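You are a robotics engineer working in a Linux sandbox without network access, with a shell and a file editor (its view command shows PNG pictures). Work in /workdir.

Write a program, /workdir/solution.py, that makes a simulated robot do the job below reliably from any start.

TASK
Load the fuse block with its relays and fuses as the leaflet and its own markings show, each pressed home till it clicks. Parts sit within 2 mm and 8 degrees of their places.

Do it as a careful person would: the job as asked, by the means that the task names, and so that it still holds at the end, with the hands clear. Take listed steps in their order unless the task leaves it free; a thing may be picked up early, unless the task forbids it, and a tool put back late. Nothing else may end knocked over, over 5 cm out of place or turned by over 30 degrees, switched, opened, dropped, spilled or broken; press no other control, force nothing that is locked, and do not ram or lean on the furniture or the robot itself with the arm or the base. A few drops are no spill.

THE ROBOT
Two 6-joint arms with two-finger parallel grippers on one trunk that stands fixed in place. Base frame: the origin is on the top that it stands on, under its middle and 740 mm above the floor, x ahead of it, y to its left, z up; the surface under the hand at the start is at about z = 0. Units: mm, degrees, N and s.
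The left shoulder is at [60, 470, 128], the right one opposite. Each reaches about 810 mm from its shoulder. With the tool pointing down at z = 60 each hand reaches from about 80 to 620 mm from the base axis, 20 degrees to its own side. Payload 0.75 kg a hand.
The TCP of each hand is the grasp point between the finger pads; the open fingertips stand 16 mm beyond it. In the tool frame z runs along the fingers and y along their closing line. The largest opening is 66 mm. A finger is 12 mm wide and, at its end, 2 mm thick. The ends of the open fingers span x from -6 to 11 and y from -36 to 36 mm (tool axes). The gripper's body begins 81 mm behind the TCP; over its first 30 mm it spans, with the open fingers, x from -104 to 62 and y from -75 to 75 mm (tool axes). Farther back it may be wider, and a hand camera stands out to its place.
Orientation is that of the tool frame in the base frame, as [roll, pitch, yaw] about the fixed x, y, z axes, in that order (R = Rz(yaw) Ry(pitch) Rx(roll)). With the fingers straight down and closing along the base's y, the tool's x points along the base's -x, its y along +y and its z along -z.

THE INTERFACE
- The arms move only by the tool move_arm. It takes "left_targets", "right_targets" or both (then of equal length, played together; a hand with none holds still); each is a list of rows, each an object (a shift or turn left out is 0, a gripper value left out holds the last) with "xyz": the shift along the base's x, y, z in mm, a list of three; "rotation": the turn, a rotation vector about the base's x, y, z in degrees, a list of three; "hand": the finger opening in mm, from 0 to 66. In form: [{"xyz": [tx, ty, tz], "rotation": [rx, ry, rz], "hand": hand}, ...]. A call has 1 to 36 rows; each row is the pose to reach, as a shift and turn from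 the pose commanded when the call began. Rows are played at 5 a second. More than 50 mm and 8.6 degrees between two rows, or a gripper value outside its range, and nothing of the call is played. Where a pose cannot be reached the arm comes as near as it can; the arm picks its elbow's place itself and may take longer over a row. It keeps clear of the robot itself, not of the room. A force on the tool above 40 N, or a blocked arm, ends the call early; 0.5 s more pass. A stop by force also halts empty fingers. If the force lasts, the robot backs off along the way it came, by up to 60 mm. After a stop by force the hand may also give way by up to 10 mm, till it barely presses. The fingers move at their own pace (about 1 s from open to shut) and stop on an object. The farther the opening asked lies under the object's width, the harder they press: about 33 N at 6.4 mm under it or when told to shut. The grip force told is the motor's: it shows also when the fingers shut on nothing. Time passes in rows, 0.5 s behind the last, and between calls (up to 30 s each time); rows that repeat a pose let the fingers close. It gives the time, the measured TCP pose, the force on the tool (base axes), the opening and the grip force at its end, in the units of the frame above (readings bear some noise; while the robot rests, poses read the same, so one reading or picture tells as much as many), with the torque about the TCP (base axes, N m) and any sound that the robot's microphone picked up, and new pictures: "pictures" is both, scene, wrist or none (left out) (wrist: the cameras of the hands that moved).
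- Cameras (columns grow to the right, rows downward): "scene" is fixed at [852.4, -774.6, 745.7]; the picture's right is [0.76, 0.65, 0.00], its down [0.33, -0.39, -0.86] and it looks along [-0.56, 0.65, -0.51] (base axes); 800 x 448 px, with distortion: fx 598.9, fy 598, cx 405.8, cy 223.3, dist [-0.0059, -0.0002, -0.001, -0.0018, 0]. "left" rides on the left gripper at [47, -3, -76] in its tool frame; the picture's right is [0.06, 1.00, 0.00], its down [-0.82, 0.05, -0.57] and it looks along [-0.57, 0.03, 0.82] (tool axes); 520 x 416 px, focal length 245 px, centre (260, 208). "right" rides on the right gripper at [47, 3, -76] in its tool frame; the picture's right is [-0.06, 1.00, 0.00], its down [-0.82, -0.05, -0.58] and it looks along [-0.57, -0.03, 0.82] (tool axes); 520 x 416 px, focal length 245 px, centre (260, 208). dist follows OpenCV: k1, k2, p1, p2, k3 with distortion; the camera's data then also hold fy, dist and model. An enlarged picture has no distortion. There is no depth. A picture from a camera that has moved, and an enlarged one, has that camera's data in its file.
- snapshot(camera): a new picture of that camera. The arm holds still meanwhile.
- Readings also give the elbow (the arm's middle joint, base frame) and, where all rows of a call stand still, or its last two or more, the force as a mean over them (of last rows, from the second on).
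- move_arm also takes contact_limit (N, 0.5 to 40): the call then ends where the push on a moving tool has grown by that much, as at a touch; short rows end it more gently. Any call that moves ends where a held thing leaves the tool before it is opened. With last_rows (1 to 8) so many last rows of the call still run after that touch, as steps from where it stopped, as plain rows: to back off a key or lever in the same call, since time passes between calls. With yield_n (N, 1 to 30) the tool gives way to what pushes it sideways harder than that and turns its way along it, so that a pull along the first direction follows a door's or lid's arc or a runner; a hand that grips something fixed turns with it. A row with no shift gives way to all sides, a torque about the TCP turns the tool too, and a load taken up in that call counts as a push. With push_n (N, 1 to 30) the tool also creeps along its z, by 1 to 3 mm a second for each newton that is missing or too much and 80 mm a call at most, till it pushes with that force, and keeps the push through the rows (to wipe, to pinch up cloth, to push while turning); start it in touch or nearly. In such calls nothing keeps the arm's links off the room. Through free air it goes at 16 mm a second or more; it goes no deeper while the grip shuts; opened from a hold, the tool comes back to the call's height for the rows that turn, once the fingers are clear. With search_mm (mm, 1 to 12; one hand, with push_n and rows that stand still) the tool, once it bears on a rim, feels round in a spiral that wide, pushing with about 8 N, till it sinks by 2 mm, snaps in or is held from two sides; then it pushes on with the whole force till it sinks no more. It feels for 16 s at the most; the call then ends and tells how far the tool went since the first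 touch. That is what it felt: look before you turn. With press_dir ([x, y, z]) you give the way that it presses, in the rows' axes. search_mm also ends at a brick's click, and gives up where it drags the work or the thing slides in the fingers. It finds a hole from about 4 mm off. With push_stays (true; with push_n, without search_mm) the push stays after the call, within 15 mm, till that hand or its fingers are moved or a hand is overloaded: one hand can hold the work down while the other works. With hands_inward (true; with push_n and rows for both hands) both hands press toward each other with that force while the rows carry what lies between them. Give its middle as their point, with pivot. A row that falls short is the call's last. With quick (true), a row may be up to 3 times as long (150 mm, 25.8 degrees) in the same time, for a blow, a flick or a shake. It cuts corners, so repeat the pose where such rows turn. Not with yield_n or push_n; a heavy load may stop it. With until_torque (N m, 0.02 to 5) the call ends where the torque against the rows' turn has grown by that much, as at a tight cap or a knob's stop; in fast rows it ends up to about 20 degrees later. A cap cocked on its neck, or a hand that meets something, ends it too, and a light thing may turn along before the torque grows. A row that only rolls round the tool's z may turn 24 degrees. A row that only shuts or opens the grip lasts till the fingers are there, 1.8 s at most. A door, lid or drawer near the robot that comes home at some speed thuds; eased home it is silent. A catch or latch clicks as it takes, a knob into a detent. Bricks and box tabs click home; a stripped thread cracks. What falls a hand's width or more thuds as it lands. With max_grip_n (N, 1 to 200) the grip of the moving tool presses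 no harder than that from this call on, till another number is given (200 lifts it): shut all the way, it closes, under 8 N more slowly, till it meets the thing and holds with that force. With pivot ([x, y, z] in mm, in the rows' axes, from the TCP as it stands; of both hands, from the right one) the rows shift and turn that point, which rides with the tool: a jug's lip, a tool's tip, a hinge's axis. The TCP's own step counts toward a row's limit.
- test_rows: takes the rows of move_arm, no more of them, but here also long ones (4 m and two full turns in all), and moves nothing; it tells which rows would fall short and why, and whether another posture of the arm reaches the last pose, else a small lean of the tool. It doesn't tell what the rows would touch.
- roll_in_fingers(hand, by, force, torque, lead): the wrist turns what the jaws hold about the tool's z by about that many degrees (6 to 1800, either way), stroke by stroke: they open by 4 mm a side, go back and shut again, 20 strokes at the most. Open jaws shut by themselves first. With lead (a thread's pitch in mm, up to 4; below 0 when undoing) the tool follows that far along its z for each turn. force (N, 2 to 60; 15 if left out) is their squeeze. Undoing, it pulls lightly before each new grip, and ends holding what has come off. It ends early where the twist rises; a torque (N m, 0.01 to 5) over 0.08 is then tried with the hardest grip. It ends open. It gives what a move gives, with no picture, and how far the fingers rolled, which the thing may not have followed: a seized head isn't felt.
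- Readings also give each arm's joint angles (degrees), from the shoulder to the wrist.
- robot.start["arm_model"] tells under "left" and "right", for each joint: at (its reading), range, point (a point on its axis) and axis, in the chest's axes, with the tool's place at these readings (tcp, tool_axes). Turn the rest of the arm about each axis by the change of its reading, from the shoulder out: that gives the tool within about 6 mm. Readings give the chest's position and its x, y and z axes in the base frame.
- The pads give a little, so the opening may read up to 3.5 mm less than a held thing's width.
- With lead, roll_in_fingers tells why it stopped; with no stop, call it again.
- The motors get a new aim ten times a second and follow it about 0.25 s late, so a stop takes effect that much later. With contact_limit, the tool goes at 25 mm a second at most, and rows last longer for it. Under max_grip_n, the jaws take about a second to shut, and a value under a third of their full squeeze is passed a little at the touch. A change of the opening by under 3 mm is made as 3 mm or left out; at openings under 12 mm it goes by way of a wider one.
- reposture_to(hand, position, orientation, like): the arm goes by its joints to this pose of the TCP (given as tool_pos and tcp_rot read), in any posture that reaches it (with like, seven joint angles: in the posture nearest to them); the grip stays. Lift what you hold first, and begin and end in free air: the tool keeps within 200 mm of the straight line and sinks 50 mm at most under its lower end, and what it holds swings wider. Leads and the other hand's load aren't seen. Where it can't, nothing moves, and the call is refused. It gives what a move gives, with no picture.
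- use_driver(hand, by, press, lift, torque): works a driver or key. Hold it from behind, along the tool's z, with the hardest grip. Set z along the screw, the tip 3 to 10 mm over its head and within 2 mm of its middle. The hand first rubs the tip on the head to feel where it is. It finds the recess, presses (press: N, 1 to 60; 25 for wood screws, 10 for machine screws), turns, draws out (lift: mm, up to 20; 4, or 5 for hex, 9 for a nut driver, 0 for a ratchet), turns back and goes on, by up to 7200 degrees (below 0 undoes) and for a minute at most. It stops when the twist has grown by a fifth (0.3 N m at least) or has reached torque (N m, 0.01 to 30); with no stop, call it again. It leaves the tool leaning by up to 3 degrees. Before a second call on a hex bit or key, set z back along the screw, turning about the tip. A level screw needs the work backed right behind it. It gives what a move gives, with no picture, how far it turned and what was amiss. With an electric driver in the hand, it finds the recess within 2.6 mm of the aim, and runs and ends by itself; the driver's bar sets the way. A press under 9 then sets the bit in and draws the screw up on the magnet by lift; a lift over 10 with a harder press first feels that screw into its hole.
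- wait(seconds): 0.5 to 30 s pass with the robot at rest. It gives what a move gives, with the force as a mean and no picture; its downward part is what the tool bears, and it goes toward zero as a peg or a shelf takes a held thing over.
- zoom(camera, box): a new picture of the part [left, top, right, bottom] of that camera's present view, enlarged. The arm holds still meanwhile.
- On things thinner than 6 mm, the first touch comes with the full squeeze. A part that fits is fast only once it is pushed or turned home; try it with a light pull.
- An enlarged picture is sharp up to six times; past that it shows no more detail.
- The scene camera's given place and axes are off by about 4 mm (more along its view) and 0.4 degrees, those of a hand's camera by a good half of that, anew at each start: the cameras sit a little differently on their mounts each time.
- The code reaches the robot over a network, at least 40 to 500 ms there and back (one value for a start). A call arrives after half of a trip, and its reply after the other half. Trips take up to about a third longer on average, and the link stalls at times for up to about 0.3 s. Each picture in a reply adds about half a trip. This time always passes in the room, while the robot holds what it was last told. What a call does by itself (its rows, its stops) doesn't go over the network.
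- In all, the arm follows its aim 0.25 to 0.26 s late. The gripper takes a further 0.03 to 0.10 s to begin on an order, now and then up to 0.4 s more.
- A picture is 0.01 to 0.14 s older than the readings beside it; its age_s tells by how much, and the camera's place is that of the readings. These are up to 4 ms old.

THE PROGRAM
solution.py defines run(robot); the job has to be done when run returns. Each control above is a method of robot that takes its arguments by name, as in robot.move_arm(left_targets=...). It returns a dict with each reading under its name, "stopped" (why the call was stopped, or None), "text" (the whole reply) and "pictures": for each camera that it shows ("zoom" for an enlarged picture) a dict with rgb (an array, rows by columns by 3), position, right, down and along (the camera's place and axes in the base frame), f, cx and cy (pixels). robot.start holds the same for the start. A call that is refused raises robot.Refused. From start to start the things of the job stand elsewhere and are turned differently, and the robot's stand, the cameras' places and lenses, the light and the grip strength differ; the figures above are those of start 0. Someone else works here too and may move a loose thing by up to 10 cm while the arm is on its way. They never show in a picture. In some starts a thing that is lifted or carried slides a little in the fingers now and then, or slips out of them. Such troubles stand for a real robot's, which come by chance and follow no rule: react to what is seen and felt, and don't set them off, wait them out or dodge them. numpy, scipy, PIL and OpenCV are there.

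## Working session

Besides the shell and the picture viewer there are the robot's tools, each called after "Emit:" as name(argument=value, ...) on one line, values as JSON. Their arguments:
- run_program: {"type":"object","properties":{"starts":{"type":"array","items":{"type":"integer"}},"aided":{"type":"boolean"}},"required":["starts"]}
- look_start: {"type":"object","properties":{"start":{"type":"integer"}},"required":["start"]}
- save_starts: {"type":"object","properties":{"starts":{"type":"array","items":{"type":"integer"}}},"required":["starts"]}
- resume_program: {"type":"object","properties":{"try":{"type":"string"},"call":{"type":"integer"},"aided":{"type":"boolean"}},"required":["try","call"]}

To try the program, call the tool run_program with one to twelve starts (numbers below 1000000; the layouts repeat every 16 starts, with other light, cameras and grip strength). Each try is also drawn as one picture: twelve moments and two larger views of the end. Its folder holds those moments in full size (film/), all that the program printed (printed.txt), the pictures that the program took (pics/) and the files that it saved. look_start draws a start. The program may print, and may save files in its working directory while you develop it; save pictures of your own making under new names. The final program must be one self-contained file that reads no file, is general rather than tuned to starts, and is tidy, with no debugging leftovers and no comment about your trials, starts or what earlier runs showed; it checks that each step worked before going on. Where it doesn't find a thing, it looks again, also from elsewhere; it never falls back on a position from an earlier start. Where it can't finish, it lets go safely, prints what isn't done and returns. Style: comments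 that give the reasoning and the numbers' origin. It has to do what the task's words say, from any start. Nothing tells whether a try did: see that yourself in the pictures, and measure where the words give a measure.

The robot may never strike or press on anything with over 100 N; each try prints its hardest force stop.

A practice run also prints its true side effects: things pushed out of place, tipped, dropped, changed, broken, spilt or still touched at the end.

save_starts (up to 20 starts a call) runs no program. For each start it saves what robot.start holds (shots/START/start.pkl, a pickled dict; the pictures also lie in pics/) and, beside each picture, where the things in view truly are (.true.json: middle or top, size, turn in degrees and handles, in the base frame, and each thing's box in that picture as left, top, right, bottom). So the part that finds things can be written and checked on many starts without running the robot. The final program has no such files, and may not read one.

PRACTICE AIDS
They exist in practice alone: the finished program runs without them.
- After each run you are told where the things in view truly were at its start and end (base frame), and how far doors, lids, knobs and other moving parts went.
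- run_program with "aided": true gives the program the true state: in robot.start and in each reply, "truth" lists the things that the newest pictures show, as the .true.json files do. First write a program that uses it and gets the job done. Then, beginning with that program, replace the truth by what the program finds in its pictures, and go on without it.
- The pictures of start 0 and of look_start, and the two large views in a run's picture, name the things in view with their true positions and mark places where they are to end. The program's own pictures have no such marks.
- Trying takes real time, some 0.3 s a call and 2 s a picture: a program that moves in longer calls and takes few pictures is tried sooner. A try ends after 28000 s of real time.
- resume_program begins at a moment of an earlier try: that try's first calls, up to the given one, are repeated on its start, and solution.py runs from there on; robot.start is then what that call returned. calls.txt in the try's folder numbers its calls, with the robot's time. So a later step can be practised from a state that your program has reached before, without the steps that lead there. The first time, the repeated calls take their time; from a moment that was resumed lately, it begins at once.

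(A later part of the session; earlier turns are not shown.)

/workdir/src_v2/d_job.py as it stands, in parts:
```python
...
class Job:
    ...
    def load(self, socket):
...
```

```bash
cd /workdir && cat src/e_job.py; cat src/z_debug.py; cat build.py
```

```text
# ----------------------------------------------------------------------- the job

CLEAR = 88  # blades and fingertips travel at this height, 15 over the seated relays
TRAY_TOP = 18.5
GOOD_FACE = .75  # the right word explains over 0.85 of the contrast


class Trouble(Exception):
    """A step did not work out; the text says which."""


def grip_pose(arm, kind, tilt):
    """The tool's pose in the frame of a part that it holds: as deep as the tray allows,
    the fingers crossing the part's axis half way down the grip."""
    lean = np.radians(tilt)
    depth = kind.stored - TRAY_TOP - 4.5 - 6 * np.sin(lean)  # a tilted fingertip's corner hangs lower
    return shift(0, 0, -depth / 2) @ arm.down(tilt) @ shift(0, 0, depth / 2 / np.cos(lean) - TIP)


def at_height(T, z):
    return shift(0, 0, z - T[2, 3]) @ T


class Job:
    def __init__(self, robot):
        self.robot = robot
        self.arms = [Arm(robot, 'left'), Arm(robot, 'right')]
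        self.working = None  # the one arm that is out over the bench
        self.stock = []  # (part, pose) of the parts that are still to be taken
        self.done = set()

    # ---- getting about

    def park(self, arm):
        """Beside its own shoulder and above all that stands on the bench, 200 mm at the most."""
        side = np.sign(arm.points[1][1])
        here = arm.tool()
        rest = inv(arm.block) @ shift(260, 370 * side, 260)
        arm.move(at_height(here, 260), pose(here[:3, :3], rest[:3, 3]))

    def use(self, arm):
        """Only one arm works at a time, so that they cannot meet."""
        if self.working not in (None, arm):
            self.park(self.working)
        self.working = arm
        if arm.weights is None:
            self.calibrate(arm)

    def rise(self, arm, height):
        for _ in range(4):
            if arm.tool()[2, 3] > height - 6:
                return
            arm.move(at_height(arm.tool(), height))
        raise Trouble(f'the {arm.side} hand is caught')

    def travel(self, arm, T, hanging=TIP, **options):
        """Goes to T over everything; hanging is how far the load or the fingertips reach under the TCP."""
        height = CLEAR + hanging
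        self.rise(arm, height)
        here = arm.tool()
        arm.move(at_height(here, max(here[2, 3], height)), at_height(T, max(T[2, 3], height)), **options)

    def viewpoint(self, arm, point, distance, least_tilt=0):
        """A pose from which the point shows in the picture's upper third, which the fingers leave free."""
        sight = arm.mount[:3, :3] @ [0, -.41, .91] * distance + arm.mount[:3, 3]
        for tilt in range(least_tilt, 50, 5):
            T = shift(*point) @ arm.down(tilt) @ shift(*-sight)
            if arm.stretch(T) < STRETCH - 10:
                break
        return T

    # ---- finding things

    def find_block(self):
        """The block's pose in the base frame, from the scene camera or else from the hands'."""
        scene = View(self.robot.start['pictures']['scene'])
        middle = (250, 0)  # of the bench that both arms reach

        def enlarged(point, radius):
            box = scene.box(inv(scene.given), point, radius)
            return View(self.robot.zoom(camera='scene', box=box)['pictures']['zoom'])

        def confirmed(view, guess):
            T, letters = fit_deck(view, rough_deck(view, inv(view.given) @ guess), 10, 1)
            log('confirm', letters)  #D
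            return at_height(upright(view.given @ T), 0) if letters >= 12 else None

        for guess in search_block(enlarged((*middle, DECK), 260), middle, 280):
            block = confirmed(enlarged(apply(guess, DECK_MIDDLE), 130), guess)
            if block is not None:
                return block
        for arm in self.arms:
            side = np.sign(arm.points[1][1])
            for x, y in ((250, 200), (170, 100), (300, 100)):
                arm.move(shift(x, y * side, 250) @ turn('z', 90 * side) @ turn('x', 180), hand=66)
                view = arm.look()
                for guess in search_block(view, middle, 280):
                    block = confirmed(view, guess)
                    if block is not None:
                        self.park(arm)
                        return block
            self.park(arm)
        raise Trouble('the fuse block was not found')

    def see_block(self, arm, rough=False):
        """Corrects the arm's idea of its pose by a picture of the deck."""
        view, T = arm.look(), inv(arm.camera())
        if rough:
            T, letters = fit_deck(view, rough_deck(view, T), 15, 4)
        else:
            T, letters = fit_deck(view, T, 3, .7)
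        if letters < (10 if rough else 2):
            log('  no deck', letters)  #D
            return False
        old = arm.tool()  #D
        arm.learn(inv(T))
        log('  deck', letters, (arm.tool() - old)[:3, 3], np.degrees(to_twist(arm.tool() @ inv(old))[3:]))  #D
        return True

    def calibrate(self, arm):
        """Two good views of the deck, from two postures."""
        side, good = np.sign(arm.shoulder()[0]), 0
        for u, v, distance in ((50, -15, 210), (80, -15, 170), (20, -30, 200), (60, -45, 190), (90, 0, 220), (0, 0, 180)):
            self.travel(arm, self.viewpoint(arm, (side * u, v, DECK), distance), hanging=TIP + 25, hand=66)
            good += self.see_block(arm, rough=True)
            if good == 2:
                return
        raise Trouble(f'the {arm.side} camera could not read the block')

    def survey(self, arm, side):
        """Reads the parts in the tray off that end of the block.  A tray is 104 by 200 mm."""
        self.use(arm)
        middle = np.array([250 * side, -5])
        self.travel(arm, self.viewpoint(arm, (*middle, 38), 190), hand=66)
        found = []
        for v in (-55, 55):
            view = arm.look((*(middle + [0, v]), 38), 70)
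            found += spot_parts(view, inv(arm.camera()), middle + [0, v], (70, 75))
        self.stock = [(part, T) for part, T in self.stock if T[0, 3] * side < 0]
        for score, part, T in sorted(found, key=lambda f: -f[0]):
            if all(np.hypot(*(T - other)[:2, 3]) > 22 for _, other in self.stock):  # pockets are 40 apart
                self.stock.append((part, T))
                log('stock', name(part), round(score, 2), T[:3, 3])  #D

    def measure(self, arm, part, T, reach, lean=1.):
        """A standing part's pose, from a close picture of where it should be; None if it isn't there."""
        view, camera = arm.look(T[:3, 3], 16 + reach), arm.camera()
        seen, share = read_face(view, [inv(camera) @ T], part, reach, (8, 8, 8, lean, lean, 5))
        log('  part', round(share, 2), (camera @ seen)[:3, 3], np.degrees(to_twist(camera @ seen)[3:]))  #D
        keep(kind='face', part=name(part), view=view, seen=seen, camera=camera, share=share)  #D
        return camera @ seen if share > GOOD_FACE else None

    def measure_held(self, arm, part, hold):
        """The held part's pose in the tool's frame.  The pads leave it free only to slide
        between them and to turn about their closing line."""
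        view = arm.look(apply(arm.tool() @ hold, (0, 0, 0)), 24)
        square = pose((turn('z', 0 if hold[1, 1] < 0 else 180) @ turn('x', 180))[:3, :3], hold[:3, 3])
        square = square @ turn('y', np.degrees(to_twist(inv(square) @ hold)[4]))
        for swings, reach in (((0,), 5), (range(-48, 49, 6), 12)):
            guesses = [inv(arm.mount) @ shift(0, 0, 8) @ turn('y', s) @ shift(0, 0, -8) @ square for s in swings]
            seen, share = read_face(view, guesses, part, reach, (6, 3, 6, .4, 8, .4))
            if share > .85:
                break
        d = to_twist(inv(hold) @ arm.mount @ seen)  #D
        log('  held', round(share, 2), d[:3], np.degrees(d[3:]), 'SLID' * bool(abs(d[[0, 2]]).max() > 2 or abs(d[4]) > .05))  #D
        keep(kind='held', part=name(part), view=view, hold=hold, new=arm.mount @ seen, mount=arm.mount, share=share)  #D
        if share < GOOD_FACE:
            raise Trouble('its top no longer shows between the fingers')
        return arm.mount @ seen

    # ---- one part

    def options(self, socket, source):
        """The arms and tilts that are long enough for both the part and its socket, the most upright first."""
        kind = socket.part.kind
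        ends = (shift(0, 0, 30) @ source, source, shift(socket.u, socket.v, kind.mouth + kind.size[2] + 12))
        found = []
        for arm in self.arms:
            foreign = arm.shoulder()[0] * source[0, 3] < 0
            for tilt in (*range(-20, 0, 5), *range(0, 52, 2)):
                poses = [T @ grip_pose(arm, kind, tilt) for T in ends]
                # Within 160 mm of its own foot, the hand would meet it.
                clear = np.hypot(*(apply(poses[1], (0, 0, -100)) - arm.shoulder())[:2]) > 155
                if clear and all(arm.stretch(T) < STRETCH - 10 for T in poses):
                    found.append((abs(tilt) + 8 * foreign, arm, tilt, poses))
        return [option[1:] for option in sorted(found, key=lambda option: option[0])]

    def plan(self, socket, source):
        for arm, tilt, (above, at, over_socket) in self.options(socket, source):
            self.use(arm)
            if arm.can_reach(at_height(above, 150), at, at_height(above, 100), over_socket):
                return arm, tilt
        raise Trouble('no arm reaches both it and its socket')

    def holding(self, arm, kind):
        return abs(arm.gap - (kind.size[1] - 1)) < 3  # the pads give by about 1 mm

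    def pick(self, arm, part, source, tilt):
        """Takes the part out of its pocket; gives its pose in the tool's frame."""
        kind, grip = part.kind, grip_pose(arm, part.kind, tilt)
        self.travel(arm, shift(0, 0, 60) @ source @ grip, hand=kind.size[1] + 20)  # 10 mm clear on each side
        arm.move(shift(0, 0, 35) @ source @ grip, step=15)
        for attempt in range(8):
            seen = self.measure(arm, part, source, 12 if attempt == 0 else 5)
            if seen is None:
                raise Trouble('it is not where it was seen')
            source = upright(seen)
            miss = (arm.tool() - source @ grip)[:3, 3]
            log('  grip miss', miss)  #D
            if (abs(miss) < (2.2, 1.8, 2.2)).all():
                break
            # The fingertips pass the top only when they are well in line.
            height = 0 if np.hypot(*miss[:2]) < (2.5 if miss[2] > 12 else 5) and miss[2] < 28 else 24
            arm.move(shift(0, 0, height) @ source @ grip, step=6)
        else:
            raise Trouble('the fingers could not be brought round it')
        hold = inv(arm.tool()) @ source
        arm.fingers(0)
        if not self.holding(arm, kind):
            raise Trouble('the fingers did not close on it')
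        arm.move(shift(0, 0, 20) @ arm.tool(), step=8)
        return hold

    def align(self, arm, socket, hold):
        """Brings the blades 4 mm over their slots, whose chamfers catch 1 mm to each side."""
        part = socket.part
        length = part.kind.size[2]
        entry = shift(socket.u, socket.v, part.kind.mouth + length)
        for attempt in range(8):
            if not self.holding(arm, part.kind):
                raise Trouble('it slipped out of the fingers')
            self.see_block(arm)
            hold = self.measure_held(arm, part, hold)
            miss = apply(inv(entry) @ arm.tool() @ hold, (0, 0, -length)) + [0, 0, length]
            log('  hover', miss, np.degrees(to_twist(arm.tool() @ hold)[3:]))  #D
            if np.hypot(*miss[:2]) < .8 + .15 * attempt and miss[2] < 7:
                break
            arm.move(shift(0, 0, 4 if miss[2] < 25 and np.hypot(*miss[:2]) < 5 else 18) @ entry @ inv(hold), step=8)
        return hold

    def insert(self, arm, socket, hold):
        """Starts the held part in its socket and pushes; tells whether it clicked."""
        part, kind = socket.part, socket.part.kind
        over = shift(socket.u, socket.v, CLEAR + kind.size[2]) @ inv(hold)
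        self.travel(arm, over, hanging=over[2, 3] - CLEAR)
        arm.clicked = False
        for _ in range(4):
            hold = self.align(arm, socket, hold)
            arm.seek()
            if arm.clicked:
                return
            self.see_block(arm)
            hold = self.measure_held(arm, part, hold)
            tips = apply(arm.tool() @ hold, (0, 0, -kind.size[2])) - (socket.u, socket.v, kind.mouth)
            log('  no click, tips', tips)  #D
            if tips[2] < -2.5 and np.hypot(*tips[:2]) < 3:
                return arm.press_home()
            arm.move(shift(0, 0, 6 - tips[2]) @ arm.tool(), step=8)
        raise Trouble('its blades did not find the slots')

    def proud(self, arm, socket):
        """How far the part stands above its seat, by the camera; None if it isn't in the socket."""
        seat = shift(socket.u, socket.v, socket.part.kind.seated)
        self.see_block(arm)
        seen = self.measure(arm, socket.part, seat, 7, lean=2.)
        if seen is None or np.hypot(*(seen - seat)[:2, 3]) > 4:
            return None
        return (seen - seat)[2, 3]

    def press_top(self, arm, socket, tilt):
        """Presses a started part home with the shut fingertips, which cannot jam it sideways."""
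        top = shift(socket.u, socket.v, socket.part.kind.seated) @ arm.down(tilt) @ shift(-4 * min(tilt / 10, 1), 0, -TIP)
        arm.move(shift(0, 0, 30) @ top)
        arm.fingers(0)
        for height in (14, 9):
            arm.move(shift(0, 0, height) @ top, step=8)
            self.see_block(arm)
        arm.press_home()
        arm.move(shift(0, 0, 22) @ arm.tool(), step=8)
        arm.fingers(socket.part.kind.size[1] + 15)

    def load(self, socket):
        part, kind = socket.part, socket.part.kind
        index = next((i for i, (p, _) in enumerate(self.stock) if p == part), None)
        if index is None:
            raise Trouble('it was not found')
        source = self.stock.pop(index)[1]
        arm, tilt = self.plan(socket, source)
        log('==', name(part), arm.side, tilt)  #D
        hold = self.pick(arm, part, source, tilt)
        self.insert(arm, socket, hold)
        # The aim stays put while the fingers open: 5 N are enough to draw a fuse out again.
        arm.fingers(kind.size[1] + 15)
        arm.move(shift(0, 0, 22) @ arm.tool(), step=8)
        for presses_left in (3, 2, 1, 0):
            proud = self.proud(arm, socket)
            log('  result', name(part), 'clicked', arm.clicked, 'proud', proud)  #D
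            if proud is None:
                raise Trouble('it does not stand in its socket')
            if arm.clicked and proud < 2.3:
                return
            if presses_left:
                arm.clicked = False
                self.press_top(arm, socket, tilt)
        raise Trouble('it would not click home')

    # ---- all of it

    def run(self):
        for arm in self.arms:
            self.park(arm)
        block = self.find_block()
        keep(kind='block', block=block)  #D
        for arm in self.arms:
            arm.block = block
        for arm in sorted(self.arms, key=lambda arm: -arm.shoulder()[0]):
            self.survey(arm, np.sign(arm.shoulder()[0]))
        for kind in STEPS:
            def order(socket):
                """One arm's sockets together, its farthest first: the camera then hangs over empty ones."""
                source = next((T for p, T in self.stock if p == socket.part), None)
                options = [] if source is None else self.options(socket, source)
                arm = options[0][0] if options else self.working
                return arm is not self.working, socket.u * np.sign(arm.shoulder()[0])
            for socket in sorted((s for s in SOCKETS if s.part.kind == kind), key=order):
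                try:
                    self.load(socket)
                    self.done.add(socket)
                except Trouble as trouble:
                    print(f'{name(socket.part)}: {trouble}')
                    debug_trouble(self)  #D
        self.park(self.working)


def run(robot):
    robot = Recorder(robot)  #D
    try:  #D
        Job(robot).run()
    finally:  #D
        robot.save()  #D


import pickle, time, sys
np.set_printoptions(precision=2, suppress=True, linewidth=200)
LOG = []; LINES = []
def log(*a):
    LINES.append(f'{Recorder.calls:4d} ' + ' '.join(str(round(float(x), 2)) if isinstance(x, (float, np.floating)) else str(x) for x in a))
def keep(**k):
    if 'view' in k:
        v = k.pop('view'); k['pic'] = dict(jpg=cv2.imencode('.png', v.rgb)[1], f=v.f, cx=v.centre[0], cy=v.centre[1])
    k['call'] = Recorder.calls; LOG.append(k)
def remark(arm, reply):
    note = [l for l in reply['text'].split('\n') if not l.startswith(('left_', 'right_', 'chest', 't:', 'stopped', 'stops so far')) and 'joints allow' not in l]
    if note or reply['stopped']: log('  !', (reply['stopped'] or '').replace('; the commanded pose is now the measured one', ' [reset]'), note, arm.force, arm.gap)
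def debug_trouble(job):
    log('TROUBLE', sys.exc_info()[1]); arm = job.working
    job.robot.snapshot(camera='scene'); arm.look()
    if arm.gap < 32 and arm.gap > 3: arm.fingers(arm.gap + 12)
    arm.move(at_height(arm.tool(), 140))
class Recorder:
    calls = 0
    def __init__(s, r): s.r = r; s.start = r.start; s.Refused = r.Refused; s.t0 = time.time(); LOG.append(dict(kind='start', r=r.start))
    def __getattr__(s, n):
        def call(**k):
            r = getattr(s.r, n)(**k); Recorder.calls += 1
            LOG.append(dict(kind=n, args=k, call=Recorder.calls, r={a: b for a, b in r.items() if a != 'pictures'})); return r
        return call
    def save(s):
        pickle.dump(LOG, open('log.pkl', 'wb')); open('log.txt', 'w').write('\n'.join(LINES) + '\n')
import sys,glob,re
src=''.join(open(f).read() for f in sorted(glob.glob('src/[a-y]_*.py')))
if 'final' in sys.argv:
    src=''.join(l for l in src.splitlines(True) if not l.rstrip().endswith('#D'))
    src=src.replace("def run(robot):\n        Job","def run(robot):\n    Job")
else: src+=open('src/z_debug.py').read()
for extra in sys.argv[1:]:
    if extra.endswith('.py'): src+=open(extra).read()
compile(src,'solution.py','exec'); open('solution.py','w').write(src); print(len(src.splitlines()),'lines')
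```

```bash
cd /workdir && sed -n '/^def read_face/,$p' src_v2/b_vision.py; sed -n '/def seek/,/def press_home/p' src_v2/c_arm.py; cat tmp/evalheld2.py; cat tmp/held.py; cat tmp/cal.py; ls runs | tail -20; ls shots/0 shots/0/pics; ls dev tmp
```

```text
def read_face(view, guesses, part, reach, spread):
    """The part's T and share, from the best of the guesses."""
    best = (guesses[0], 0)
    for score, T in match_face(view, guesses, part, reach)[:3]:
        if score > .4 and best[1] < .85:
            best = max(best, fit_face(view, T, part, spread), key=lambda fit: fit[1])
    return best
    def seek(self):
        """Goes down, feels for the hole within 3 mm and pushes in."""
        self.play([self.aim], push_n=20, search_mm=3, press_dir=[0, 0, -1])
        if not self.halted:
            self.anchor()

    def press_home(self):
exec(open('tmp/evalheld.py').read().split("if __name__=='__main__':\n    evaluate")[0])
evaluate(load(sys.argv[1:]),lambda v,T,p,sp,reach:read_face(v,[T],p,reach,sp))
L=pickle.load(open('runs/013_start5/log.pkl','rb'))
for run in sys.argv[1:]:
  for e in pickle.load(open(run+'/log.pkl','rb')):
    if e['kind']=='held' and e['share']<.7:
        hold=e['hold']; square = pose((turn('z', 0 if hold[1, 1] < 0 else 180) @ turn('x', 180))[:3, :3], hold[:3, 3]); square = square @ turn('y', np.degrees(to_twist(inv(square) @ hold)[4]))
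        g=[inv(e['mount']) @ shift(0, 0, 8) @ turn('y', s) @ shift(0, 0, -8) @ square for s in range(-48,49,6)]
        T,sh=read_face(view(e),g,BY[e['part']],12,(6,3,6,.4,8,.4)); d=to_twist(inv(hold)@e['mount']@T); print(run,e['call'],sh,d[:3],np.degrees(d[3:]))
import pickle,sys,numpy as np,glob
exec(''.join(open(f).read() for f in sorted(glob.glob('src/[a-c]_*.py'))))
np.set_printoptions(precision=2,suppress=True,linewidth=200)
sys.path.insert(0,'tmp'); from show import tile
BY={name(p):p for p in PARTS}
def view(e):
    p=e['pic']; return View(dict(rgb=cv2.imdecode(p['jpg'],1),f=p['f'],cx=p['cx'],cy=p['cy'],right=[1,0,0],down=[0,1,0],along=[0,0,1],position=[0,0,0]))
def overlay(v,T,part,txt=''):
    im=v.rgb.copy(); a,b,_=np.array(part.kind.size)/2
    cv2.polylines(im,[np.round(v.project(T,[[-a,-b,0],[a,-b,0],[a,b,0],[-a,b,0]])*16).astype('i4')],True,(255,0,255),1,cv2.LINE_AA,4)
    cv2.putText(im,txt,(5,20),0,.7,(0,255,0),2); return im
if __name__=='__main__':
    L=pickle.load(open(sys.argv[1]+'/log.pkl','rb')); want=list(map(int,sys.argv[2:])); ims=[]
    for e in L:
        if e['kind'] in('held','face') and e['call'] in want:
            v=view(e); T=e['seen'] if e['kind']=='face' else inv(e['mount'])@e['new']
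            ims.append(overlay(v,T,BY[e['part']],f"{e['call']} {e['share']:.2f}"))
    tile(ims,4,'tmp/a.png',.75)
exec(open('tmp/held.py').read().split("if __name__")[0])
from collections import defaultdict
E=defaultdict(list)
for run in sys.argv[1:]:
    L=pickle.load(open(run+'/log.pkl','rb')); lastseat={}
    for e in L:
        if e['kind']=='face' and e['share']>.85:
            P=e['camera']@e['seen']
            if abs(P[0,3])>150: E[e['part']].append(e)
            else: lastseat[e['part']]=e
    for n,e in lastseat.items():
        if (e['camera']@e['seen'])[2,3]<BY[n].kind.seated+1.5 and not('010' in run and ('START' in n or 'MAIN' in n)): E[n].append(e)
def resid(part,es):
    out=[]
    for e in es:
        v=e.setdefault('v',view(e)); P=e['camera']@e['seen']; seated=abs(P[0,3])<150
        z=part.kind.seated if seated else part.kind.stored
        T=inv(e['camera'])@shift(P[0,3],P[1,3],z)@turn('z',heading(P))
        T,sh=read_face(v,[T],part,3,(8,8,8,.3,10,5)); P=e['camera']@T
        sgn=np.sign(e['camera'][0,3]-P[0,3]); s=min(SOCKETS,key=lambda s:np.hypot(s.u-P[0,3],s.v-P[1,3]))
        out.append([P[2,3]-z,np.degrees(to_twist(P)[4])*sgn,sh,seated,P[0,3]-s.u,P[1,3]-s.v,heading(P)])
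    return np.array(out)
for part in PARTS:
    es=E[name(part)][-24:]
    if not es: continue
    x=np.array(part.scale); r0=resid(part,es)
    f=lambda x:np.median(resid(part._replace(scale=tuple(x)),es)[:,:2],0)
    J=np.array([(f(x*(1+d))-f(x*(1-d)))/2/.02 for d in np.eye(2)*.02]).T
    for _ in range(2): x=x*(1-np.linalg.solve(J,f(x)))
    r=resid(part._replace(scale=tuple(x)),es); S=r[r[:,3]>0]
    print(name(part).ljust(25),len(es),'was',r0[:,:3].mean(0),'-> (%.3f, %.3f)'%tuple(x),'sd',r[:,:2].std(0),'share',r[:,2].mean().round(3),'seat',S[:,[0,1,4,5,6]].mean(0) if len(S) else '')
013_start10
013_start2
013_start5
013_start7
013_start8
014_start7
015_start0
015_start5
016_start16
016_start17
016_start19
016_start21
016_start22
016_start23
016_start26
016_start27
016_start28
016_start29
016_start30
016_start31
shots/0:
pics
start.pkl

shots/0/pics:
000_left.json
000_left.png
000_left.true.json
000_right.json
000_right.png
000_right.true.json
000_scene.json
000_scene.png
000_scene.true.json
dev:
arm1.py
base0.py
exp0.py
exp1.py
exp2.py
exp_loop.py
exp_push.py
kin.py
plot.py
vis0.py
world.py

tmp:
a.png
an1.py
an2.py
an3.py
an4.py
an5.py
an6.py
b.png
ba.py
ba0.pkl
ba1.pkl
ba2.pkl
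ba2.py
cal.py
cal.txt
calls.py
col.py
deck.npy
evalheld.py
evalheld2.py
fit2.py
fit3.py
font.py
held.py
held2.py
lay.py
loop.py
loop2.py
loop3.py
m0.png
m1.png
m2.png
m3.png
mont.py
near.py
o2.py
o3.py
o4.py
o5.py
o6.py
obs_0_left.pkl
obs_0_right.pkl
obs_7_left.pkl
obs_7_right.pkl
ortho.py
pf.py
pk.py
reach.py
reach2.py
rect.py
rect2.py
s1.py
s2.py
s3.py
show.py
stiff.py
t1.py
tile.py
tr.py
```

```bash
cd /workdir && sed -n '/^def match_face/,/^def fit_face/p' src_v2/b_vision.py; cat tmp/lay.py; python -c "
import json;d=json.load(open('shots/0/pics/000_scene.true.json'));print(type(d), len(d));
for t in (d if isinstance(d,list) else d.get('things',d))[:40]: print(t)" | cut -c1-260
```

```text
def match_face(view, guesses, part, reach):
    """Slides the part's lettering round each guess at its T; gives (score, T), the best first."""
    k, found = 3, []
    centre, half, ink = face(part, k)
    for T in guesses:
        sight = inv(T)[:3, 3] / np.linalg.norm(T[:3, 3])
        for nearer in (0, -4, 4):
            trial = T @ shift(*sight * nearer)
            score, at = best_match(inked(view, trial, part, centre, half + reach, k), blur(ink, .4 * k))
            found.append((score, trial @ shift(*at / k, 0)))
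    return sorted(found, key=lambda f: -f[0])


def fit_face(view, T, part, spread):
import json,pickle,numpy as np,cv2,glob
exec(open('src/a_model.py').read()+open('src/b_vision.py').read())
np.set_printoptions(precision=0,suppress=True,linewidth=200)
ims=[]
for s in range(16):
    th={}
    for f in glob.glob(f'shots/{s}/pics/*.true.json'):
        for t in json.load(open(f))['things']: th[t['name']]=t
    fan=th['black cube relay']; B=shift(*fan['centre'][:2],0)@turn('z',fan['yaw'])@shift(277,-20,0)
    st=pickle.load(open(f'shots/{s}/start.pkl','rb'))
    print(s,B[:2,3],fan['yaw'],'L',apply(inv(B),(60,470,0))[:2],'R',apply(inv(B),(60,-470,0))[:2],[(n,apply(inv(B),t['centre']),t['size']) for n,t in th.items() if 'relay' not in n and 'fuse' not in n.split()[-1]])
    v=View(st['pictures']['scene']); im=v.plan(inv(v.given)@B,(0,0,0),(600,450),.32,v.rgb)[::-1].copy()
    cv2.putText(im,str(s),(5,20),0,.7,(0,255,0),2)
    for y in(470,-470):
        p=apply(inv(B),(60,y,0)); cv2.circle(im,(int((p[0]+600)*.32),int((450-p[1])*.32)),4,(255,0,0),-1)
    ims.append(im[...,::-1])
cv2.imwrite('tmp/a.png',np.vstack([np.hstack(ims[i:i+4]) for i in range(0,16,4)]))
print(st['arm_model']['left']['range'],st['arm_model']['right']['range'])
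<class 'dict'> 2
{'name': 'black cube relay', 'centre': [127.0, -294.0, 22.0], 'size': [28.0, 28.0, 37.0], 'yaw': 89.0, 'tilt': 0, 'foot_top_z': [3.0, 40.0], 'box': [262, 320, 285, 345]}
{'name': 'grey cube relay', 'centre': [77.0, -292.0, 22.0], 'size': [28.0, 28.0, 37.0], 'yaw': 89.0, 'tilt': 0, 'foot_top_z': [3.0, 40.0], 'box': [245, 309, 268, 333]}
{'name': 'blue cube relay', 'centre': [128.0, -240.0, 22.0], 'size': [28.0, 28.0, 37.0], 'yaw': 89.0, 'tilt': 0, 'foot_top_z': [3.0, 40.0], 'box': [286, 307, 308, 329]}
{'name': 'brown cube relay', 'centre': [78.0, -238.0, 22.0], 'size': [28.0, 28.0, 37.0], 'yaw': 89.0, 'tilt': 0, 'foot_top_z': [3.0, 40.0], 'box': [269, 296, 290, 318]}
{'name': 'white micro relay', 'centre': [178.0, -241.0, 22.0], 'size': [23.0, 16.0, 37.0], 'yaw': 89.0, 'tilt': 0, 'foot_top_z': [3.0, 40.0], 'box': [307, 320, 322, 340]}
{'name': 'green micro relay', 'centre': [227.0, -296.0, 22.0], 'size': [23.0, 16.0, 37.0], 'yaw': 89.0, 'tilt': 0, 'foot_top_z': [3.0, 40.0], 'box': [301, 347, 317, 368]}
{'name': 'black micro relay', 'centre': [177.0, -295.0, 22.0], 'size': [23.0, 16.0, 37.0], 'yaw': 89.0, 'tilt': 0, 'foot_top_z': [3.0, 40.0], 'box': [283, 335, 299, 355]}
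{'name': 'red maxi fuse', 'centre': [124.0, 207.0, 20.0], 'size': [29.0, 9.0, 33.0], 'yaw': 89.0, 'tilt': 0, 'foot_top_z': [3.0, 36.0], 'box': [435, 219, 446, 232]}
{'name': 'orange maxi fuse', 'centre': [84.0, 208.0, 20.0], 'size': [29.0, 9.0, 33.0], 'yaw': 89.0, 'tilt': 0, 'foot_top_z': [3.0, 36.0], 'box': [422, 214, 433, 227]}
{'name': 'yellow maxi fuse', 'centre': [125.0, 261.0, 20.0], 'size': [29.0, 9.0, 33.0], 'yaw': 89.0, 'tilt': 0, 'foot_top_z': [3.0, 36.0], 'box': [449, 211, 460, 223]}
{'name': 'blue maxi fuse', 'centre': [85.0, 262.0, 20.0], 'size': [29.0, 9.0, 33.0], 'yaw': 89.0, 'tilt': 0, 'foot_top_z': [3.0, 36.0], 'box': [436, 205, 447, 218]}
{'name': 'pink cartridge fuse', 'centre': [204.0, 205.0, 24.0], 'size': [14.0, 12.0, 27.0], 'yaw': 89.0, 'tilt': 0, 'foot_top_z': [10.0, 37.0], 'box': [464, 231, 472, 243]}
{'name': 'green cartridge fuse', 'centre': [164.0, 206.0, 24.0], 'size': [14.0, 12.0, 27.0], 'yaw': 89.0, 'tilt': 0, 'foot_top_z': [10.0, 37.0], 'box': [450, 226, 458, 237]}
{'name': 'blue cartridge fuse', 'centre': [244.0, 204.0, 24.0], 'size': [14.0, 12.0, 27.0], 'yaw': 89.0, 'tilt': 0, 'foot_top_z': [10.0, 37.0], 'box': [478, 237, 486, 249]}
{'name': 'red cartridge fuse', 'centre': [165.0, 260.0, 24.0], 'size': [14.0, 12.0, 27.0], 'yaw': 89.0, 'tilt': 0, 'foot_top_z': [10.0, 37.0], 'box': [464, 217, 471, 228]}
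{'name': 'yellow cartridge fuse', 'centre': [245.0, 258.0, 24.0], 'size': [14.0, 12.0, 27.0], 'yaw': 89.0, 'tilt': 0, 'foot_top_z': [10.0, 37.0], 'box': [492, 228, 500, 240]}
```

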